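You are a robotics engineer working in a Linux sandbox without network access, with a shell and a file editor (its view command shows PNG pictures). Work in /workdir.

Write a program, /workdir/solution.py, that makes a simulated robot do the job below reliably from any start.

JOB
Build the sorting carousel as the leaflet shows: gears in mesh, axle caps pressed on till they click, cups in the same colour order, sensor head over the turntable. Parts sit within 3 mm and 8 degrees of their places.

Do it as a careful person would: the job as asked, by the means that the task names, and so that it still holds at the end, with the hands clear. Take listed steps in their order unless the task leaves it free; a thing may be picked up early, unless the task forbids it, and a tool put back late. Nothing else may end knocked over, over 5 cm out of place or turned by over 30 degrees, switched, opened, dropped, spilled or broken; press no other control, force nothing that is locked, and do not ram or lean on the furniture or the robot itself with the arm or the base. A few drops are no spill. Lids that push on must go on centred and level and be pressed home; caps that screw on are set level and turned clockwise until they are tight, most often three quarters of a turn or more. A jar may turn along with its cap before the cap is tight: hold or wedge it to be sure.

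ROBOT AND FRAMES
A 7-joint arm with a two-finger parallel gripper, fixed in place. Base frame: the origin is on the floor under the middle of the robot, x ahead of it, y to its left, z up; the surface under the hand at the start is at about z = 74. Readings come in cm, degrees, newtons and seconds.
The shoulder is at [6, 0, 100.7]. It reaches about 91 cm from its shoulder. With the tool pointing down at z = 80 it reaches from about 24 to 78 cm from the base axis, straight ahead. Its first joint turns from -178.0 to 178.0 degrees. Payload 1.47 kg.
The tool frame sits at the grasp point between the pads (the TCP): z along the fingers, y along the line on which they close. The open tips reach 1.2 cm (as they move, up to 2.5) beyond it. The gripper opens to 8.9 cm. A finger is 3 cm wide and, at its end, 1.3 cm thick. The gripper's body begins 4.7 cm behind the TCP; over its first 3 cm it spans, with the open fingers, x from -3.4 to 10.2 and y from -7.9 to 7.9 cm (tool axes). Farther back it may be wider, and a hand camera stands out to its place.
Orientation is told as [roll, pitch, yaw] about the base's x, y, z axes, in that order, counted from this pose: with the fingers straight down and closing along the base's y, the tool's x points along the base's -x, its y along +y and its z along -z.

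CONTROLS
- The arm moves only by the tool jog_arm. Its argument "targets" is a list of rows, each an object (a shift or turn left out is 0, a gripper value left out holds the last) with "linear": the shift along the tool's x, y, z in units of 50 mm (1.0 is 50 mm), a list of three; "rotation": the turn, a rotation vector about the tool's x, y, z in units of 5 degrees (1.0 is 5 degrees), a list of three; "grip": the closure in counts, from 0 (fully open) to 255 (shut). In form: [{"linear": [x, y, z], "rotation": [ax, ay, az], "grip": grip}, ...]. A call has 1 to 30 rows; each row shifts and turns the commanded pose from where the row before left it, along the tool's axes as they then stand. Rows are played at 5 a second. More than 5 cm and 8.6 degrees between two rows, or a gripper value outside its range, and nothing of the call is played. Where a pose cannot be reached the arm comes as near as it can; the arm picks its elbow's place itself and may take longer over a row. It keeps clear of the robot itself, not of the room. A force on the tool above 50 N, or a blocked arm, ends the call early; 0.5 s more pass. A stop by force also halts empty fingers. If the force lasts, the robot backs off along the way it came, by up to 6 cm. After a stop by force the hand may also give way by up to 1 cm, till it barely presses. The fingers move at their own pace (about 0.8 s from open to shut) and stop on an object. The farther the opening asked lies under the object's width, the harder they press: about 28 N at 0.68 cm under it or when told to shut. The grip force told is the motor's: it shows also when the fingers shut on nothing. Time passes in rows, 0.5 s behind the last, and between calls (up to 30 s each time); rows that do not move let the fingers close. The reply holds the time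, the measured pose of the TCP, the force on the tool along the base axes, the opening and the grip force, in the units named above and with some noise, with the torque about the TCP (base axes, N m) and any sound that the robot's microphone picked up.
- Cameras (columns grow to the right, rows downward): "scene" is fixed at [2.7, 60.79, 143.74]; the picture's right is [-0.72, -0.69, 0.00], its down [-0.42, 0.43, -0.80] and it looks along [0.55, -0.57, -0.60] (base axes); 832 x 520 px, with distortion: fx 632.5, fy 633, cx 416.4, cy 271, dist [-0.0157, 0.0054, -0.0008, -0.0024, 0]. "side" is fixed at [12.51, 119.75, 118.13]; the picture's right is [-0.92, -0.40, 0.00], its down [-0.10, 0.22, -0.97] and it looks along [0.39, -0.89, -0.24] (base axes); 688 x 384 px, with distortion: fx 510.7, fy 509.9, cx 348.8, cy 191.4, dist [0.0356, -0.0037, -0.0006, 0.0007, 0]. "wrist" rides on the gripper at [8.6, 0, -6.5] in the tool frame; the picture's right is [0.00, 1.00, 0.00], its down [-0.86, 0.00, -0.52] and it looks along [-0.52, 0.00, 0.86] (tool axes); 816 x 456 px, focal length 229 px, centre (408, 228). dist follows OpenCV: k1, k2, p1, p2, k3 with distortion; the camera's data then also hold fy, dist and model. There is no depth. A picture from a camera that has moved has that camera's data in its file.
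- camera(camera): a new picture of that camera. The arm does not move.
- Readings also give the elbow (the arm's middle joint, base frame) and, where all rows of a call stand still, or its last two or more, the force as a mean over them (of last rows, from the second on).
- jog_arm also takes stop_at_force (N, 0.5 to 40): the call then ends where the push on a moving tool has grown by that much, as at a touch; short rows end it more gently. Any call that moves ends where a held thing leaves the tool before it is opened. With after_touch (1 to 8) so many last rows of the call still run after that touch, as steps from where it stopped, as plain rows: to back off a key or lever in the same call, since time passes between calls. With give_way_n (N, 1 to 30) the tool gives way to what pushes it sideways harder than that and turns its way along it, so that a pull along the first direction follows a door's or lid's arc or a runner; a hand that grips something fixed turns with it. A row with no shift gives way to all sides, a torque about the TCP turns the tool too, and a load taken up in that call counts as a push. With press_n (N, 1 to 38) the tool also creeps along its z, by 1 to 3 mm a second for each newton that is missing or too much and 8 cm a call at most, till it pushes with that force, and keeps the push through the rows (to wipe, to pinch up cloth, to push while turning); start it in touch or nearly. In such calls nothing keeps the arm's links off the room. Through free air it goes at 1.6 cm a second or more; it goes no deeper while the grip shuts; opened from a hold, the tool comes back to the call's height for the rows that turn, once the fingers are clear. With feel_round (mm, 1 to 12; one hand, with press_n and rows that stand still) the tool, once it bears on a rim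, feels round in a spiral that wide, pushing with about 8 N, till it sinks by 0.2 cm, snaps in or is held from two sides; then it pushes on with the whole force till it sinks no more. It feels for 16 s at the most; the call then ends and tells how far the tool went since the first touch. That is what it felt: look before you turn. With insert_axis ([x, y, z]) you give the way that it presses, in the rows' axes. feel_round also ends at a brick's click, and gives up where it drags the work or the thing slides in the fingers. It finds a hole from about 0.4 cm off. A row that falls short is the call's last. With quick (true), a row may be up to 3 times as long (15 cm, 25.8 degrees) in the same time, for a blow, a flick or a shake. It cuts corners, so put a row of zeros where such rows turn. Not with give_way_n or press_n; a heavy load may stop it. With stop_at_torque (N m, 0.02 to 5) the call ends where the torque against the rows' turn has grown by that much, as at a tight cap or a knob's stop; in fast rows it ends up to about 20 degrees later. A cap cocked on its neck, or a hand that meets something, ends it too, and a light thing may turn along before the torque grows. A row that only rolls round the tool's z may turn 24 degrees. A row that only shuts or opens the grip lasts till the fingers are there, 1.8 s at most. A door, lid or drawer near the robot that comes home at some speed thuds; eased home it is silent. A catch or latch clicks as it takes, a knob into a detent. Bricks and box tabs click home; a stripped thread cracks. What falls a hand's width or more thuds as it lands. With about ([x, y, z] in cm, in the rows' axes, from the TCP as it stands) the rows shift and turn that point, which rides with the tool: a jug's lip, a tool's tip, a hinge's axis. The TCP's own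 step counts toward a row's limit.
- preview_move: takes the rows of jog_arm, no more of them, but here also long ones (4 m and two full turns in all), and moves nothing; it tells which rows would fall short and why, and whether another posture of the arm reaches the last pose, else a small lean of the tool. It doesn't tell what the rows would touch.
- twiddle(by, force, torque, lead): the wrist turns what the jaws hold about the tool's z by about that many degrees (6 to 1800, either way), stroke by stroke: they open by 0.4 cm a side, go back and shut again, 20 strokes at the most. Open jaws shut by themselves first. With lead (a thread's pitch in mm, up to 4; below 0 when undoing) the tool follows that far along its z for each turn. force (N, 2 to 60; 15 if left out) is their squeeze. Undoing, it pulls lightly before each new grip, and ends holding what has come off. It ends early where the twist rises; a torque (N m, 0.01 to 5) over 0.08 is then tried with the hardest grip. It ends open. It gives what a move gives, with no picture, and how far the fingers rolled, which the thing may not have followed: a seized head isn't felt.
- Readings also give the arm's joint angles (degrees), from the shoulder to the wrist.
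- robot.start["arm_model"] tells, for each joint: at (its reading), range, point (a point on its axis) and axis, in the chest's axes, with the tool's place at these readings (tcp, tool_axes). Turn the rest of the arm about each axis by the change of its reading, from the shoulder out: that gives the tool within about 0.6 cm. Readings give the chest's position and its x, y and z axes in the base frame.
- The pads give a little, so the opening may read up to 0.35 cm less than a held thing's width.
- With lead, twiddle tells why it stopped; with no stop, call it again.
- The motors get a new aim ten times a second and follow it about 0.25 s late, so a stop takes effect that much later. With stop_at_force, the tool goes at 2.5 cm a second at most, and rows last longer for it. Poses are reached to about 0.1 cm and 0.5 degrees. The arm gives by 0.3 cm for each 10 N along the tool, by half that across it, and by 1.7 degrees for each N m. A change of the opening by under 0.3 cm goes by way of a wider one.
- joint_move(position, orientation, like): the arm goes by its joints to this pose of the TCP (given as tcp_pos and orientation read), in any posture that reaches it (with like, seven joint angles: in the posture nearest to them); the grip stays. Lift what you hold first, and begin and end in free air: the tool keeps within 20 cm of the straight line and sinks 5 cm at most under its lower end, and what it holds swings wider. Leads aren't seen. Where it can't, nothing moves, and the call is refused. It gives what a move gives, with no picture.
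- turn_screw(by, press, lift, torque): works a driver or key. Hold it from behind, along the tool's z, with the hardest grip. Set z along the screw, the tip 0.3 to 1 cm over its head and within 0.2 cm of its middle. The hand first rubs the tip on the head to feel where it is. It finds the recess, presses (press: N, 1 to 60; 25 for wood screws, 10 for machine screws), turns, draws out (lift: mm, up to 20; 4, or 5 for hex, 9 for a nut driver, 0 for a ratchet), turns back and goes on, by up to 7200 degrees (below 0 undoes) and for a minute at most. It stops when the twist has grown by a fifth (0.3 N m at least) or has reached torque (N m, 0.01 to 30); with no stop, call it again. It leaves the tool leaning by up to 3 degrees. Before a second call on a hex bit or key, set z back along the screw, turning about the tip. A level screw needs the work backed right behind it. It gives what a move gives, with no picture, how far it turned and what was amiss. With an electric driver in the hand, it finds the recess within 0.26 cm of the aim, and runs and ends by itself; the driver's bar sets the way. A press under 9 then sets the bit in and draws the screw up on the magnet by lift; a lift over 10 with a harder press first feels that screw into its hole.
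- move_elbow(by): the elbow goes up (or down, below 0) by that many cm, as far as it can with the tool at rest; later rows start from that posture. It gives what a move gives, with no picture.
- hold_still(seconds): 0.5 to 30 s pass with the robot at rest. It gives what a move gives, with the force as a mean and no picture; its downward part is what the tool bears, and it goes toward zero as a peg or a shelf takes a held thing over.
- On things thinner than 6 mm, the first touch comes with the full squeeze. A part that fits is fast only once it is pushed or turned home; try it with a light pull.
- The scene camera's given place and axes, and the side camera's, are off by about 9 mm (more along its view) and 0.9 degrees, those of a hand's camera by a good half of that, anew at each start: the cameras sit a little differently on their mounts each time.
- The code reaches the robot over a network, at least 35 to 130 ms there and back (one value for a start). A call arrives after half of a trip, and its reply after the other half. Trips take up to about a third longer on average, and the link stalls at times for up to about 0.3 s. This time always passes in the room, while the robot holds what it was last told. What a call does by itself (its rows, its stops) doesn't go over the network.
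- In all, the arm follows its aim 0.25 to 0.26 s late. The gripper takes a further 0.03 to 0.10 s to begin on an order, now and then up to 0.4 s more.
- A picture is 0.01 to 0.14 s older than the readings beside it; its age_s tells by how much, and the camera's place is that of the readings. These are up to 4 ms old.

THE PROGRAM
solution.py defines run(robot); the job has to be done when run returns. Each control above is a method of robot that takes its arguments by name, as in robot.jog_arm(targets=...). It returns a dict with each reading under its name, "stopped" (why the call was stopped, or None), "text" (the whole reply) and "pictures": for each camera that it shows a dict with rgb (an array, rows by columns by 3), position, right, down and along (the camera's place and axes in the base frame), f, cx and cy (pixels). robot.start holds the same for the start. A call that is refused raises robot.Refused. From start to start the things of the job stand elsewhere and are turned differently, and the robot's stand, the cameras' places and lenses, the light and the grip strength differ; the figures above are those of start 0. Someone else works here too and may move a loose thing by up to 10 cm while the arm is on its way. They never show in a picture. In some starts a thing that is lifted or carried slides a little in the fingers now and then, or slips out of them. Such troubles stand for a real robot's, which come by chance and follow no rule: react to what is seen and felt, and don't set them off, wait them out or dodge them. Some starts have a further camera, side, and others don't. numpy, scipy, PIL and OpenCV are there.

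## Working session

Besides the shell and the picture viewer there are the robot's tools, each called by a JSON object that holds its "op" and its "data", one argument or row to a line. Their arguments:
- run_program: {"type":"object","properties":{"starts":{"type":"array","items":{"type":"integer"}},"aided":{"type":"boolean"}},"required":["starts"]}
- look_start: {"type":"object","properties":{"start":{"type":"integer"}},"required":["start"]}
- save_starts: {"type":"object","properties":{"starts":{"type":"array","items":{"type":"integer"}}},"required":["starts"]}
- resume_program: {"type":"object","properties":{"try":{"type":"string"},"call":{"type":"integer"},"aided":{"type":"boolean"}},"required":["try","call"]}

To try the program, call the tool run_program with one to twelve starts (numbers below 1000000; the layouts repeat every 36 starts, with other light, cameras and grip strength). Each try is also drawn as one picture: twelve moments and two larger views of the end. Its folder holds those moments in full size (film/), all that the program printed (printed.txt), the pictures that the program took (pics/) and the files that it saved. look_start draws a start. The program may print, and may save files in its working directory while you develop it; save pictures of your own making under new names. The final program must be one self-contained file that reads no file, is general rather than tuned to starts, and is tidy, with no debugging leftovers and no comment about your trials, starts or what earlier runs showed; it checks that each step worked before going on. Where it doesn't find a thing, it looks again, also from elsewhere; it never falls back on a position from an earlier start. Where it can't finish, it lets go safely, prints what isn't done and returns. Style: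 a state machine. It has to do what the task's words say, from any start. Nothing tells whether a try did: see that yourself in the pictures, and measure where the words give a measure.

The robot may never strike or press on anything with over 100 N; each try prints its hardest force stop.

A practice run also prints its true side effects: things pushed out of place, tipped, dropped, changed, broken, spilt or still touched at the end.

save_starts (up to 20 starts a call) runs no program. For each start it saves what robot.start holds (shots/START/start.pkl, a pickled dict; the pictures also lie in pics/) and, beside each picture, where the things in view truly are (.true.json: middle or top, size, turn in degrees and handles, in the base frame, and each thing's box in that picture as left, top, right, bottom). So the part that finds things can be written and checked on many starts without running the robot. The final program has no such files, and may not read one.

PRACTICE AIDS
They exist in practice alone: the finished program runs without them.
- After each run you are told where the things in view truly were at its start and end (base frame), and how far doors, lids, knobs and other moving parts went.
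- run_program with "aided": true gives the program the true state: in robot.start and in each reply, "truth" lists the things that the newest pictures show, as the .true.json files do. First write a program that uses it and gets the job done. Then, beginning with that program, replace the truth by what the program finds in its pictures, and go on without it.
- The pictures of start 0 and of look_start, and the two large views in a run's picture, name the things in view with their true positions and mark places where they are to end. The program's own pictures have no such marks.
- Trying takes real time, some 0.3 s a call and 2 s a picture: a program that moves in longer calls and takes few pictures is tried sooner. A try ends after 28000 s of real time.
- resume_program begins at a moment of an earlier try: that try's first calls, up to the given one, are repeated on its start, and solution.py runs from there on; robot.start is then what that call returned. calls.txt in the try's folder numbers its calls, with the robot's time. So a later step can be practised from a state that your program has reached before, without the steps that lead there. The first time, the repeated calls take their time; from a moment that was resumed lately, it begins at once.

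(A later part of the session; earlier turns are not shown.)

View /workdir/tmp/a.png

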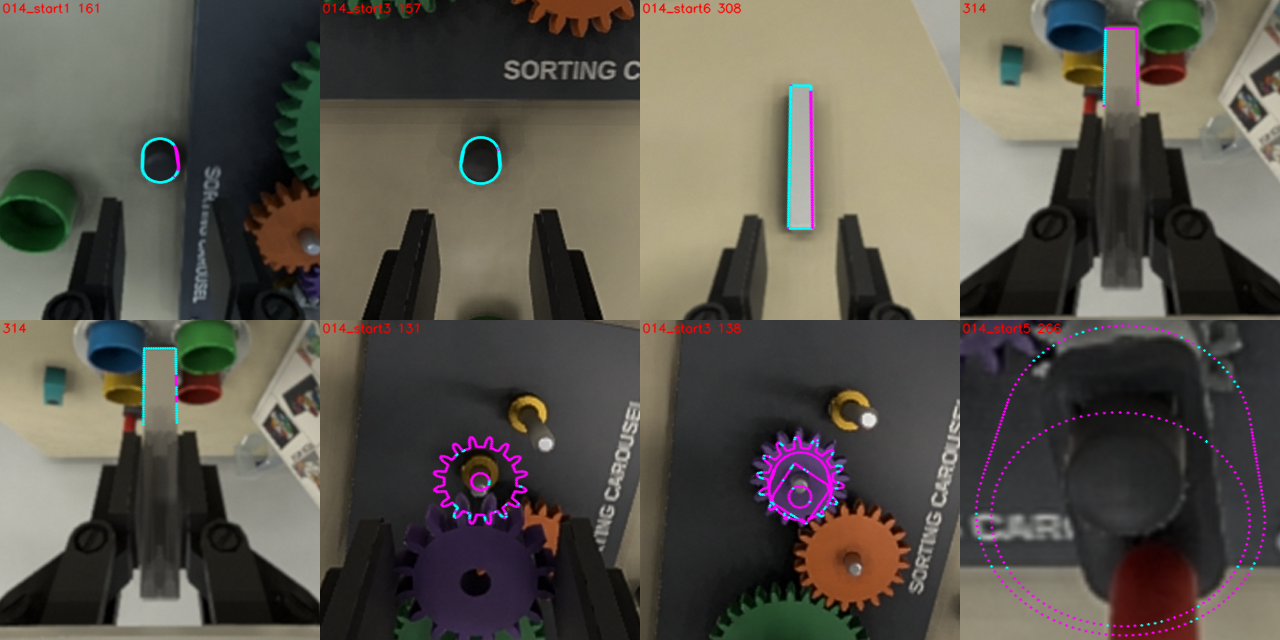

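```bash
cd /workdir; wc -l src/*.py dev/*; cat src/10_head.py src/20_kit.py
```

```text
    197 src/10_head.py
    103 src/20_kit.py
    166 src/30_vision.py
    229 src/35_find.py
    184 src/40_arm.py
    112 src/50_world.py
    171 src/60_plan.py
    263 src/70_job.py
      0 dev/__pycache__
     45 dev/ba.py
     34 dev/base.py
      5 dev/build.sh
     15 dev/cam.py
     27 dev/colstat.py
     12 dev/costs.py
     27 dev/exp_motion.py
     19 dev/geo_cap.py
     34 dev/geo_parts.py
     14 dev/geo_plate.py
     35 dev/geofit.py
    141 dev/harness.py
      4 dev/lg.sh
     21 dev/maps.py
     12 dev/mont.py
      8 dev/prof.py
     18 dev/slides.py
     22 dev/sum.sh
     12 dev/surv.py
     13 dev/sweep.py
     27 dev/test_start.py
     34 dev/viz.py
   2004 total
"""Builds the sorting carousel of the leaflet, guided by the wrist camera.

Units are cm, degrees and newtons. A part's own frame has its origin in the middle of its
foot (on its bore, if it has one) and z up as the part stands in the finished carousel.
"""
import functools
import itertools

import cv2
import numpy as np
from scipy.spatial import ConvexHull, cKDTree
from scipy.spatial.transform import Rotation

UP = np.array([0.0, 0.0, 1.0])
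TABLE = 74.0


# ---------------------------------------------------------------- geometry

class Pose:
    """A rigid placement: rotation matrix R and origin t."""

    def __init__(self, R=np.eye(3), t=(0, 0, 0)):
        self.R, self.t = np.asarray(R, float), np.asarray(t, float)

    def __call__(self, points):
        return np.asarray(points, float) @ self.R.T + self.t

    def __matmul__(self, other):
        return Pose(self.R @ other.R, self(other.t))

    def inverse(self):
        return Pose(self.R.T, -self.R.T @ self.t)

    def moved(self, by):
        return Pose(self.R, self.t + by)

    def raised(self, by):
        return self.moved(UP * by)

    def turned(self, rotation, about):
        """This pose after a turn (rotation vector, degrees) about a point."""
        R = turn(rotation)
        return Pose(R @ self.R, R @ (self.t - about) + about)

    @property
    def yaw(self):
        return heading(self.R[:, 0])


def turn(vector):
    return cv2.Rodrigues(np.radians(np.asarray(vector, float)))[0]


def turn_between(a, b):
    """The rotation vector (degrees, outer axes) that takes rotation a to rotation b."""
    return Rotation.from_matrix(b @ a.T).as_rotvec(degrees=True)


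def standing(x, y, z, yaw=0.0):
    return Pose(turn((0, 0, yaw)), (x, y, z))


def heading(v):
    return float(np.degrees(np.arctan2(v[1], v[0])))


def toward(angle):
    return np.array([np.cos(np.radians(angle)), np.sin(np.radians(angle)), 0.0])


def wrap(angle, period=360.0):
    return (angle + period / 2) % period - period / 2


def length(v):
    return np.sqrt(np.einsum('...i,...i', v, v))


def unit(v):
    return v / np.maximum(length(v), 1e-9)[..., None]


def circle(radius, at=(0, 0), count=32):
    a = np.arange(count) * 2 * np.pi / count
    return np.c_[np.cos(a), np.sin(a)] * radius + at


def rectangle(dx, dy, at=(0, 0), corner=0.0):
    """Counter-clockwise outline of a rectangle, with rounded corners if asked."""
    points = []
    for k, sign in enumerate([(1, 1), (-1, 1), (-1, -1), (1, -1)]):
        a = np.radians(90 * k + np.linspace(0, 90, 5 if corner else 1))
        points.append(np.multiply(sign, (dx / 2 - corner, dy / 2 - corner))
                      + corner * np.c_[np.cos(a), np.sin(a)])
    return np.vstack(points) + at


def level(outline, z):
    return np.c_[outline, np.full(len(outline), z)]


def prism(outline, low, high, bevel=0.0):
    """The corners of an upright prism whose top edge may be bevelled."""
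    if not bevel:
        return np.vstack([level(outline, low), level(outline, high)])
    middle, half = outline.mean(0), np.ptp(outline, axis=0) / 2
    top = middle + (outline - middle) * (half - bevel) / half
    return np.vstack([prism(outline, low, high - bevel), level(top, high)])


def box(x, y, z):
    return np.array(list(itertools.product(x, y, z)), float)


def along_loop(loop, spacing):
    """Evenly spaced points on a closed polyline, and its direction at each."""
    steps = np.roll(loop, -1, 0) - loop
    ends = np.cumsum(length(steps))
    count = max(8, int(ends[-1] / spacing))
    s = (np.arange(count) + 0.5) * ends[-1] / count
    i = np.searchsorted(ends, s)
    directions = unit(steps[i])
    return loop[i] + steps[i] - directions * (ends[i] - s)[:, None], directions


class Solid:
    """A convex body."""

    def __init__(self, corners):
        self.corners = np.asarray(corners, float)
        self.planes = np.unique(ConvexHull(self.corners).equations.round(5), axis=0)

    def hides(self, points, eye, grow=-0.03):
        """Which points lie behind this body as seen from the eye."""
        normals, offsets = self.planes[:, :3], self.planes[:, 3:] - grow
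        start = normals @ points.T + offsets
        change = normals @ eye[:, None] + offsets - start
        with np.errstate(divide='ignore', invalid='ignore'):
            cross = -start / change
        enter = np.where(change < 0, cross, 0).max(0)
        leave = np.where(change >= 0, cross, 1).min(0)
        return np.maximum(enter, 0) < np.minimum(leave, 1)

    def outline(self, eye, spacing):
        """Points on the silhouette, the direction along it and a direction out of the body."""
        middle = self.corners.mean(0)
        ahead = unit(middle - eye)
        rays = self.corners - eye
        flat = np.delete(rays / (rays @ ahead)[:, None], np.argmax(abs(ahead)), axis=1)
        loop = self.corners[cv2.convexHull(flat.astype(np.float32), returnPoints=False)[:, 0]]
        points, directions = along_loop(loop, spacing)
        return points, directions, unit(points - middle)


class Rim:
    """The edge round a flat face; the loop runs counter-clockwise as seen from outside."""

    def __init__(self, loop, shade, spacing):
        self.points, self.directions = along_loop(loop, min(spacing, np.ptp(loop, axis=0).max() / 10))
        self.normal, self.shade = unit(np.cross(loop, np.roll(loop, -1, 0)).sum(0)), shade
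        self.outward = np.cross(self.directions, self.normal)


class Shape:
    """What a thing looks like.

    bodies: (corners, shade) of convex bodies whose silhouettes show;
    rims: (loop, shade) of faces whose edges show when the face is seen squarely enough (facing);
    cores: further bodies, which only hide what is behind them.
    A shade is 1 where the inside of an edge is the brighter side, -1 where it is the darker
    side and 0 where either may be.
    """

    def __init__(self, bodies, rims=(), cores=(), spacing=0.1, facing=0.1):
        self.bodies = [(Solid(corners), shade) for corners, shade in bodies]
        self.solids = [solid for solid, _ in self.bodies] + [Solid(corners) for corners in cores]
        self.rims = [Rim(loop, shade, spacing) for loop, shade in rims]
        self.spacing, self.facing = spacing, facing
        self.corners = np.vstack([solid.corners for solid in self.solids] + [rim.points for rim in self.rims])
        self.middle = (self.corners.min(0) + self.corners.max(0)).round(2) / 2
        self.inner = np.ptp(self.corners[:, :2], axis=0).min() / 2

    def edges(self, eye):
        """Points, directions, outward directions and shades of the edges seen from the eye."""
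        found = [(*solid.outline(eye, self.spacing), shade, np.zeros(3)) for solid, shade in self.bodies]
        found += [(rim.points, rim.directions, rim.outward, rim.shade, rim.normal) for rim in self.rims
                  if rim.normal @ unit(eye - rim.points[0]) > self.facing]
        if not found:
            return *np.zeros((3, 0, 3)), np.zeros(0)
        points, directions, outward = (np.vstack([edge[k] for edge in found]) for k in range(3))
        shades = np.concatenate([np.full(len(edge[0]), edge[3]) for edge in found])
        seen = ~self.hides(np.vstack([edge[0] + 0.15 * edge[4] for edge in found]), eye)
        return points[seen], directions[seen], outward[seen], shades[seen]

    def hides(self, points, eye, grow=-0.03):
        return np.any([solid.hides(points, eye, grow) for solid in self.solids], axis=0)


# ---------------------------------------------------------------- the kit

MODULE = 0.25
BORE = 0.42
PLATE_SIZE = (28.22, 14.94)
PLATE_TOP = 1.0
# Plate frame: x from the mast's socket toward the crank, y away from the lettering.
AXLES = {'large gear': (-3.53, 0.0, 9.3), 'medium gear': (2.67, -2.03, 4.4),
         'small gear': (6.02, 1.0, 4.4), 'pinion': (9.34, -0.78, 7.39)}
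SOCKET = (-12.13, 0.0)
SOCKET_TOP = 3.0
MAST_LENGTH = 10.2
TEETH = {'large gear': 32, 'medium gear': 20, 'small gear': 16, 'pinion': 14}
SEATS = [4.3 * toward(45 + 90 * k)[:2] for k in range(4)]


def gear_outline(teeth):
    pitch = MODULE * teeth / 2
    flank = np.array([(pitch - 0.31, 0.15), (pitch, 0.13), (pitch + 0.18, 0.05)])
    tooth = level(np.vstack([flank * (1, -1), flank[::-1]]), 0)
    return np.vstack([standing(0, 0, 0, 360 * k / teeth)(tooth)[:, :2] for k in range(teeth)])


def gear_shape(teeth, hub):
    disc = prism(circle(MODULE * teeth / 2 - 0.31), 0, 1)
    rims = [(level(gear_outline(teeth), 1), 0), (level(circle(BORE), 3.8 if hub else 1), -1)]
    if not hub:
        return Shape([], rims, [disc], 0.08)
    return Shape([(prism(rectangle(1.6, 1.6), 2.8, 3.8, 0.1), 0), (prism(circle(1.25), 1, 2.8), 0)],
                 rims, [disc], 0.08)


def cap_corners():
    profile = [(0.88, 0), (0.88, 1.33), (0.76, 1.46), (0.5, 1.54), (0.1, 1.58)]
    return np.vstack([level(circle(r), z) for r, z in profile])


def plate_shape():
    screws = list(itertools.product((-12.99, 12.99), (-6.4, 6.4)))
    rims = [(level(rectangle(side, side, SOCKET), SOCKET_TOP), shade) for side, shade in ((2.56, 1), (1.45, -1))]
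    rims += [(level(circle(r, at), PLATE_TOP + 0.3), shade) for at in screws for r, shade in ((0.41, 1), (0.2, -1))]
    cores = [prism(rectangle(2.56, 2.56, SOCKET), PLATE_TOP, SOCKET_TOP)]
    cores += [prism(circle(0.4, (x, y), 12), PLATE_TOP, top, 0.1) for x, y, top in AXLES.values()]
    return Shape([(SLAB, -1)], rims, cores, 0.25)


def cup_shape():
    return Shape([(prism(circle(1.97, count=48), 0, 2.38, 0.04), 0)], [(level(circle(1.76, count=48), 2.38), -1)])


class Kind:
    """A kind of part.

    period: the turn after which it looks the same (0: round); pitch: that of its teeth;
    hold: how far above its foot the fingertips belong;
    grips: (direction of the camera, width, place between the fingers) in its own frame.
    """

    def __init__(self, name, shape, colour, period, hold, grips):
        self.name, self.shape, self.colour = name, shape, colour
        self.period, self.hold, self.grips = period, hold, grips
        self.pitch = 360 / TEETH[name] if name in TEETH else None


def all_round(width, step=15.0, first=0.0):
    return [(angle, width, (0, 0)) for angle in np.arange(first, 360, step)]


def across_and_along(width, span, across_at, along_at):
    return ([(angle, width, (across_at, 0)) for angle in (0, 180)]
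            + [(angle, span, (along_at, 0)) for angle in (90, 270)])


SLAB = prism(rectangle(*PLATE_SIZE, corner=0.76), 0, PLATE_TOP, 0.05)
PLATE, PLATE_OUTLINE = plate_shape(), Shape([(SLAB, -1)], spacing=0.5)
BUSH = Shape([(prism(circle(0.885), 0, 1.38), 0)], [(level(circle(0.43), 1.28), 0)], spacing=0.06)
CAP = Shape([(cap_corners(), -1)], spacing=0.06)
TURNTABLE = Shape([(prism(circle(6.69, count=64), 0, 0.45), 0)],
                  [(level(circle(1.39), 3), 1), (level(circle(BORE), 3), -1)]
                  + [(level(circle(r, at), 1.05), shade) for at in SEATS for r, shade in ((2.05, -1), (2.34, 1))],
                  [prism(circle(1.39), 0.45, 3)], 0.2)
CRANK = Shape([(prism(rectangle(5.08, 2.59, (1.24, 0), 0.64), 0, 1, 0.05), 0),
               (prism(circle(0.75, (2.79, 0)), 1, 3.58, 0.2), 0)], [(level(rectangle(1.66, 1.66), 1), 0)])
MAST_FACE = np.array([(0.7, -0.68, 0.08), (0.7, 0.68, 0.08), (0.7, 0.68, 10.12), (0.7, -0.68, 10.12)])
MAST = Shape([], [(standing(0, 0, 0, yaw)(MAST_FACE), 0) for yaw in range(0, 360, 90)],
             [prism(rectangle(1.4, 1.4), 0, MAST_LENGTH)], facing=0.55)
HEAD = Shape([(prism(rectangle(6.78, 2.38, (2.2, 0), 0.1), 0, 2.4, 0.08), 0)], [(level(circle(0.815, (4.29, 0)), 2.42), -1)])
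CUP_COLOURS = {'red': 'red', 'green': 'green', 'blue': 'blue', 'yellow': 'gold'}
KINDS = {kind.name: kind for kind in [
    Kind('bush', BUSH, 'gold', 0, 0.2, all_round(1.77)),
    Kind('cap', CAP, 'dark', 0, 0.25, all_round(1.76)),
    Kind('large gear', gear_shape(TEETH['large gear'], True), 'green', 90, 1.3, all_round(2.5)),
    Kind('medium gear', gear_shape(TEETH['medium gear'], False), 'orange', 18, 0.12, all_round(5.45, 18, 9)),
    Kind('small gear', gear_shape(TEETH['small gear'], False), 'purple', 22.5, 0.12, all_round(4.43, 22.5, 11.25)),
    Kind('pinion', gear_shape(TEETH['pinion'], True), 'pale', 180, 1.3, all_round(2.5)),
    Kind('turntable', TURNTABLE, 'pale', 90, 1.4, all_round(2.78)),
    Kind('crank', CRANK, 'dark', 360, 0.15, across_and_along(2.59, 5.08, 0.5, 1.24)),
    Kind('mast', MAST, 'pale', 90, 6.0, all_round(1.4, 90)),
    Kind('sensor head', HEAD, 'teal', 360, 0.7, across_and_along(2.38, 6.78, 0.8, 2.2)),
    *[Kind(f'{name} cup', cup_shape(), colour, 0, 1.0, all_round(3.95)) for name, colour in CUP_COLOURS.items()],
]}wc: dev/__pycache__: Is a directory
```

```bash
cd /workdir; cat src/30_vision.py src/35_find.py
```

```text
# ---------------------------------------------------------------- fitting shapes to pictures

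GIVEN_MOUNT = Pose(np.array([[0, -0.8562, -0.5167], [1, 0, 0], [0, -0.5167, 0.8562]]), (8.62, 0, -6.455))


def tip_reach(opening):
    """How far the fingertips, which swing on links, reach beyond the grasp point."""
    return float(np.sqrt(5.5 ** 2 - (opening / 2 - 0.89) ** 2) - 3.0)


def finger_bodies(opening):
    """The pads, fingers, links and palm that stand in the wrist camera's picture."""
    tip, y = tip_reach(opening), opening / 2
    bodies = [box((-3.6, 3.6), (-5.5, 5.5), (-8, -4.7))]
    for side in (1, -1):
        bodies.append(box((-1.5, 1.5), side * np.array([y, y + 0.75]), (tip - 3, tip)))
        bodies.append(box((-1.5, 1.5), side * np.array([y, y + 1.5]), (tip - 5, tip - 1)))
        bodies.append(np.vstack([box((-1.9, 1.9), side * np.array([y, y + 3.8]), (tip - 6, tip - 3.8)),
                                 box((-1.9, 1.9), side * np.array([1.0, 5.0]), (-7, -6))]))
    return bodies


class View:
    """A wrist picture, with the tool's pose and the camera's mount on the tool."""

    def __init__(self, picture, tool, opening, mount):
        self.rgb = np.asarray(picture['rgb'], np.float32)
        self.focal = picture['f']
        self.centre = np.array([picture['cx'], picture['cy']]) - 0.5
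        self.tool, self.mount = tool, mount
        self.fingers = finger_bodies(opening)
        self.smooth = cv2.GaussianBlur(self.rgb, (0, 0), 0.6)

    @property
    def camera(self):
        return self.tool @ self.mount

    @property
    def pixels(self):
        return np.stack(np.meshgrid(np.arange(self.rgb.shape[1]), np.arange(self.rgb.shape[0])), -1)

    def project(self, points, mount=None):
        camera = self.tool @ (mount or self.mount)
        q = (np.asarray(points) - camera.t) @ camera.R
        return q[..., :2] / np.maximum(q[..., 2:], 0.01) * self.focal + self.centre

    def on_plane(self, pixels, z):
        """Where the rays through the pixels meet the level plane at height z."""
        flat = (np.asarray(pixels) - self.centre) / self.focal
        rays = np.concatenate([flat, np.ones_like(flat[..., :1])], -1) @ self.camera.R.T
        return self.camera.t + rays * (z - self.camera.t[2]) / np.minimum(rays[..., 2:], -0.01)

    def fill(self, bodies):
        """A mask of the pixels that convex bodies, each given by its corners, cover."""
        mask = np.zeros(self.rgb.shape[:2], np.uint8)
        for corners in bodies:
            pixels = np.clip(self.project(corners), -2e4, 2e4)
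            cv2.fillConvexPoly(mask, cv2.convexHull((pixels * 16).round().astype(np.int32)), 1, shift=4)
        return mask

    def silhouette(self, shape, pose):
        return self.fill(pose(solid.corners) for solid in shape.solids)

    def open_view(self):
        """The pixels that are clear of the hand and of the picture's border."""
        hand = self.fill(self.tool(body) for body in self.fingers)
        return cv2.dilate(hand, np.ones((5, 5)), borderType=cv2.BORDER_CONSTANT, borderValue=1) == 0

    @staticmethod
    def mask_at(mask, pixels):
        grid = np.clip(pixels, -9, 9999).astype(np.float32)
        return cv2.remap(mask.view(np.uint8), grid[..., 0], grid[..., 1], cv2.INTER_NEAREST) > 0

    def shows(self, points):
        return self.mask_at(self.open_view, self.project(points)[None])[0]

    def sample(self, pixels):
        grid = pixels.astype(np.float32)
        return cv2.remap(self.smooth, grid[..., 0], grid[..., 1], cv2.INTER_LINEAR, borderMode=cv2.BORDER_REPLICATE)

    def contrast(self, pixels, normals, shades, span=0.7):
        """The step in colour across edges; the last axis but one runs over the edges."""
        step = self.sample(pixels - span * normals) - self.sample(pixels + span * normals)
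        return np.where(step @ np.ones(3, np.float32) * shades >= 0, length(step) / np.sqrt(3), 0.0)

    def edges(self, shape, pose, others=()):
        """The shape's visible edge points (own frame), their picture normals and shades."""
        eye = self.camera.t
        own, directions, outward, shades = shape.edges(pose.inverse()(eye))
        if not len(own):
            return own, np.zeros((0, 2)), shades
        points = pose(own)
        seen = self.shows(points)
        for other, place in others:
            back = place.inverse()
            seen[seen] = ~other.hides(back(points[seen]), back(eye), 0.0)
        pixels = self.project(points)
        along = unit(self.project(pose(own + 0.01 * directions)) - pixels)
        normals = np.c_[along[:, 1], -along[:, 0]]
        out = self.project(pose(own + 0.01 * outward)) - pixels
        normals *= np.where((normals * out).sum(1) < 0, -1, 1)[:, None]
        return own[seen], normals[seen], shades[seen]

    def nearest_edges(self, pixels, normals, shades, reach):
        """How far along each normal the picture's edge lies, and a weight for it."""
        offsets = np.linspace(-reach, reach, int(4 * reach) + 1)
        strength = self.contrast(pixels + offsets[:, None, None] * normals, normals[None], shades)
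        inner = strength[1:-1]
        peaks = np.where((inner > strength[:-2]) & (inner >= strength[2:]), inner, 0)
        nearness = np.exp(-(offsets[1:-1, None] / (0.8 * reach)) ** 2)
        k, i = np.argmax(np.sqrt(peaks) * nearness, axis=0), np.arange(len(pixels))
        before, top, after = strength[k, i], strength[k + 1, i], strength[k + 2, i]
        fraction = np.clip(0.5 * (before - after) / np.minimum(before - 2 * top + after, -1e-6), -0.5, 0.5)
        return offsets[k + 1] + fraction * (offsets[1] - offsets[0]), peaks[k, i] / (peaks[k, i] + 15)


class Fit:
    """A shape's pose in a picture. match is the share of its edges that the picture bears out."""

    def __init__(self, pose, match, count, numbers):
        self.pose, self.match, self.count, self.numbers = pose, match, count, numbers


def fit_edges(views, shape, model, numbers, spreads, reaches=(3, 3, 2, 2, 1.5, 1.5), others=()):
    """Moves a shape till its edges lie on those in the pictures.

    model(numbers) gives the shape's pose and the camera's mount (None: as it is); spreads say
    how far each number is expected to lie from zero.
    """
    numbers, spreads = np.array(numbers, float), np.array(spreads, float)
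    match = count = 0
    for reach in reaches:
        pose, mount = model(numbers)
        nudged = [model(numbers + 1e-3 * e) for e in np.eye(len(numbers))]
        slopes, misses, weights = [], [], []
        for view in views:
            view.mount = mount or view.mount
            own, normals, shades = view.edges(shape, pose, others)
            if len(own) < 10:
                continue
            pixels = view.project(pose(own))
            miss, weight = view.nearest_edges(pixels, normals, shades, reach)
            slopes.append(np.stack([((view.project(p(own), m) - pixels) * normals).sum(1) / 1e-3
                                    for p, m in nudged], axis=1))
            misses.append(miss)
            weights.append(weight)
        if not slopes:
            return Fit(pose, 0.0, 0, numbers)
        slope, miss, weight = np.vstack(slopes), np.concatenate(misses), np.concatenate(weights)
        step, left = np.zeros(len(numbers)), miss
        for _ in range(4):
            w = weight / (1 + (left / (0.3 * reach)) ** 2) ** 2
            step = np.linalg.solve(slope.T * w @ slope + np.diag(spreads ** -2),
                                   slope.T * w @ miss - numbers / spreads ** 2)
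            left = miss - slope @ step
        numbers += step
        match, count = float(np.mean((abs(left) < 0.8) & (weight > 0.25))), len(miss)
    return Fit(model(numbers)[0], match, count, numbers)


def on_level(pose):
    """A model for fit_edges: the pose shifted along x and y, and turned about the vertical."""
    return lambda n: (pose.turned((0, 0, n[2]), pose.t).moved((n[0], n[1], 0)), None)


# ---------------------------------------------------------------- finding things

HUES = {'red': (-15, 20), 'orange': (-50, 12), 'gold': (-79, 17), 'green': (-140, 22),
        'teal': (180, 12), 'blue': (153, 15), 'purple': (63, 25)}
GREY = np.array([-0.06, 0.15])
LYING = turn((0, 90, 0))


def colour_masks(view, table_colour):
    """Which pixels have which colour, judged against the colour of the table."""
    shade = np.log(view.smooth + 3) - np.log(table_colour + 3)
    brightness = shade.mean(-1)
    tint = shade[..., ::2] - shade[..., 1:2]
    off_grey = tint - GREY
    hue, strength = np.degrees(np.arctan2(off_grey[..., 1], off_grey[..., 0])), length(off_grey)
    masks = {name: (abs(wrap(hue - middle)) < width) & (strength > 0.45) for name, (middle, width) in HUES.items()}
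    masks['table'] = (length(tint) < 0.16) & (tint[..., 1] < 0.075) & (abs(brightness + 0.1) < 0.5)
    masks['pale'] = (strength < 0.1) & (tint[..., 1] >= 0.075) & (brightness > -0.8)
    masks['dark'] = (brightness < -0.65) & (strength < 0.3)
    return {name: mask & view.open_view for name, mask in masks.items()}


def plan_view(view, frame, xs, ys):
    """The pixels at which a level grid in the frame appears, and whether the picture shows them."""
    pixels = view.project(frame(level(np.array(list(itertools.product(xs, ys))), 0))).reshape(len(xs), len(ys), 2)
    return pixels, view.mask_at(view.open_view, pixels)


def find_plate(view):
    """The pose of a dark rectangle of the plate's size, which may yet be off by half a turn."""
    xs, ys = np.arange(5, 105, 0.5), np.arange(-90, 90, 0.5)
    pixels, seen = plan_view(view, standing(0, 0, TABLE + PLATE_TOP / 2), xs, ys)
    brightness = view.sample(pixels).mean(-1)
    dark = np.where(seen, brightness < 0.58 * np.median(brightness[seen]), 0.4).astype(np.float32)
    in_reach = abs(np.hypot(xs[:, None], ys) - 65) < 25
    around = level(np.array(list(itertools.product(np.linspace(-20, 20, 81), repeat=2))), 0)
    best = (0, 0, 0, 0)
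    for yaw in range(0, 180, 3):
        outside = (abs(standing(0, 0, 0, -yaw)(around)[:, :2]) - np.divide(PLATE_SIZE, 2)).max(1)
        inner, band = outside < 0, (outside > 0) & (outside < 2.5)
        kernel = (inner / inner.sum() - band / band.sum()).reshape(81, 81).astype(np.float32)
        score = cv2.filter2D(dark, -1, kernel) * in_reach
        i, j = np.unravel_index(score.argmax(), score.shape)
        best = max(best, (score[i, j], xs[i], ys[j], yaw))
    score, x, y, yaw = best
    if score < 0.45:
        return None
    return standing(x, y, TABLE, yaw)


def calibrate(views, guess):
    """The fit of the plate, and the camera's mount, that explain all the views of the plate."""
    def model(n, half_turn=0):
        return (standing(guess.t[0] + n[0], guess.t[1] + n[1], TABLE, guess.yaw + half_turn + n[2]),
                GIVEN_MOUNT @ Pose(turn(n[3:6]), n[6:9]))

    spreads = (2, 2, 3, 1, 1, 1, 1, 1, 1)
    rough = fit_edges(views, PLATE_OUTLINE, model, np.zeros(9), spreads, (40, 40, 30, 30, 20, 20, 14, 10, 6, 4, 3))
    fit = max((fit_edges(views, PLATE, functools.partial(model, half_turn=half_turn), rough.numbers, spreads)
               for half_turn in (0, 180)), key=lambda fit: fit.match)
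    return fit, model(fit.numbers)[1]


def table_colour_around(views, plate):
    ring = plate(along_loop(level(rectangle(PLATE_SIZE[0] + 6, PLATE_SIZE[1] + 6), 0), 0.5)[0])
    return np.median(np.vstack([view.sample(view.project(ring)[None])[0][view.shows(ring)] for view in views]), 0)


class Part:
    """A part where it was last seen; sureness is 0 to 1, distance that of the camera then."""

    def __init__(self, kind, pose, sureness=1.0, distance=0.0):
        self.kind, self.pose, self.sureness, self.distance = kind, pose, sureness, distance

    @property
    def corners(self):
        return self.pose(self.kind.shape.corners)

    @property
    def middle(self):
        return self.pose(self.kind.shape.middle)

    def covers(self, point):
        footprint = cv2.convexHull(self.corners[:, :2].astype(np.float32))
        return cv2.pointPolygonTest(footprint, (float(point[0]), float(point[1])), True) > -0.4


def resting(shape, attitude, yaw, place):
    """The pose of a shape that rests in this attitude with its middle over the place."""
    R = turn((0, 0, yaw)) @ attitude
    middle = R @ shape.middle
    return Pose(R, place - (middle[0], middle[1], (shape.corners @ R[2]).min()))


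def best_start(view, shape, poses, reach, others=()):
    """Of these poses, each shifted by up to reach cm, the one on the strongest edges."""
    stride = max(1.0, reach / 3 * view.focal / length(poses[0](shape.middle) - view.camera.t))
    shifts = stride * np.array(list(itertools.product(range(-3, 4) if reach else [0], repeat=2)))
    best, best_score = poses[0], 0
    for pose in poses:
        own, normals, shades = view.edges(shape, pose, others)
        if len(own) < 10:
            continue
        contrast = view.contrast(view.project(pose(own)) + shifts[:, None], normals[None], shades, 0.7 * stride)
        scores = (contrast / (contrast + 20)).mean(1)
        if scores.max() > best_score:
            middle = pose(shape.middle)
            shifted = view.on_plane(view.project(middle) + shifts[scores.argmax()], middle[2])
            best, best_score = pose.moved(shifted - middle), scores.max()
    return best


def spun(pose, shape, angles):
    return [pose.turned((0, 0, angle), pose(shape.middle)) for angle in angles]


def fit_resting(view, kind, guess, others=()):
    """Fits a part that rests near the guess, turned any way about the vertical."""
    shape, upright = kind.shape, guess.R[2, 2] > 0.9
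    period = kind.period if upright else 180 if kind.name == 'mast' else 360

    def refined(start):
        return fit_edges([view], shape, on_level(start), np.zeros(3), (0.5, 0.5, 5 if period else 0.01), others=others)

    angles = np.arange(6) * kind.pitch / 6 if kind.pitch and upright else np.arange(0, min(period, 180) or 1, 6)
    halves = (0, 180) if period == 360 else (0,)
    fit = max((refined(best_start(view, shape, spun(guess, shape, angles + half), 0.25 if kind.pitch else 0.5, others))
               for half in halves), key=lambda fit: fit.match)
    if kind.pitch and upright:
        fit.pose = best_start(view, shape, spun(fit.pose, shape, np.arange(0, period - 1, kind.pitch)), 0, others)
    return fit


def judge(view, masks, kind, fit):
    """How sure it is, from 0 to 1, that a fitted outline is a loose part of this kind."""
    inside = (view.silhouette(kind.shape, fit.pose) > 0) & view.open_view
    hull = view.fill([fit.pose(kind.shape.corners)])
    ring = (cv2.dilate(hull, np.ones((17, 17))) > cv2.dilate(hull, np.ones((9, 9)))) & view.open_view
    if fit.count < 30 or not inside.any() or not ring.any():
        return 0.0
    own = mask_of(kind, masks)
    alone = masks['ground'][ring].mean()
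    alone = (alone / 0.9) ** 2 if kind.name == 'mast' else alone / 0.5
    return fit.match * min(1, own[inside].mean() / 0.6) * min(1, alone)


def mask_of(kind, masks):
    return masks['dark'] | masks['red'] if kind.name == 'crank' else masks[kind.colour]


def blobs(mask):
    """The middle (column, row) and the area of each patch in a mask."""
    closed = cv2.morphologyEx(mask.astype(np.uint8), cv2.MORPH_CLOSE, np.ones((3, 3)))
    _, _, stats, middles = cv2.connectedComponentsWithStats(cv2.morphologyEx(closed, cv2.MORPH_OPEN, np.ones((3, 3))))
    return [(middle, area) for middle, area in zip(middles[1:], stats[1:, cv2.CC_STAT_AREA]) if area >= 25]


def find_parts(view, masks, zone, kind, floor, wanted):
    """The loose parts of a kind in a zone of the picture, at places that pass the test wanted."""
    shape, found = kind.shape, []
    attitude = LYING if kind.name == 'mast' else np.eye(3)
    for pixel, area in blobs(mask_of(kind, masks) & zone):
        height = resting(shape, attitude, 0, np.zeros(3))(shape.middle)[2]
        place = view.on_plane(pixel, floor + height) - height * UP
        if not wanted(place):
            continue
        rows, columns = np.nonzero(view.silhouette(shape, resting(shape, attitude, 0, place)) & zone & view.open_view)
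        if not 0.35 * len(rows) < area < 2.2 * len(rows):
            continue
        place = view.on_plane(2 * pixel - (columns.mean(), rows.mean()), floor + height) - height * UP
        fit = fit_resting(view, kind, resting(shape, attitude, 0, place))
        found.append(Part(kind, fit.pose, judge(view, masks, kind, fit), length(place - view.camera.t)))
    return [part for part in found if part.sureness > 0.45]


def fit_turn(view, part, others):
    """Fits the turn of a part that sits on its axle."""
    kind, pitch = part.kind, part.kind.pitch or 12

    def refined(angle):
        return fit_edges([view], kind.shape, on_level(part.pose), (0, 0, angle), (0.1, 0.1, 30), others=others)

    angles = np.arange(-min(kind.period, 90) / 2, min(kind.period, 90) / 2, pitch / 6)
    start = best_start(view, kind.shape, [part.pose @ standing(0, 0, 0, angle) for angle in angles], 0, others)
    return max(refined(0), refined(wrap(start.yaw - part.pose.yaw)), key=lambda fit: fit.match)


def fit_seated(view, step, seat, height, others):
    """Fits a part that is on its guide, about this high above its seat."""
    def fit(droop):
        def model(n):
            return seat @ Pose(turn((n[3], n[4] + droop, n[5])), n[:3] + height * UP), None

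        spreads = (step.play, step.play, 0.15, 0.2 + 12 * step.play, 0.2 + 25 * step.play, 4 if step.kind.period else 0.01)
        return fit_edges([view], step.kind.shape, model, np.zeros(6), spreads, (4, 3, 3, 2, 2, 1.5, 1.5), others)

    return max((fit(droop) for droop in step.droop), key=lambda fit: fit.match)


def pinch_point(opening):
    return np.array([0, 0, tip_reach(opening) - 0.5])


def refit_held(view, kind, held, opening, slide):
    """Fits a part between the fingers, expected within slide cm of held, a pose in the tool's frame.

    The part can only slide along the pads and swing about the line on which they close.
    """
    def model(n):
        own = held @ standing(0, 0, 0, n[4])
        return view.tool @ own.turned((0, n[3], 0), pinch_point(opening)).moved(n[:3]), None

    return fit_edges([view], kind.shape, model, np.zeros(5), (slide, 0.05, slide, 10 * slide, 2 if kind.pitch else 0.01))


def fit_held(view, kind, held, opening):
    """The fit of a held part where it was, and the likeliest fit anywhere between the fingers."""
    def likelihood(fit):
        now = view.tool.inverse() @ fit.pose
        shift = length(now(kind.shape.middle) - held(kind.shape.middle))
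        return fit.match - 0.15 * shift - 0.008 * length(turn_between(held.R, now.R))

    swung = [[view.tool @ held.turned((0, swing, 0), pinch_point(opening)).moved((x, 0, z))
              for x in np.arange(-0.9, 1, 0.15) for z in np.arange(-0.3, 1, 0.3)] for swing in range(-24, 25, 8)]
    starts = [held] + [view.tool.inverse() @ best_start(view, kind.shape, poses, 0) for poses in swung]
    slid = max((refit_held(view, kind, start, opening, 0.3) for start in starts), key=likelihood)
    return refit_held(view, kind, held, opening, 0.05), slid
```

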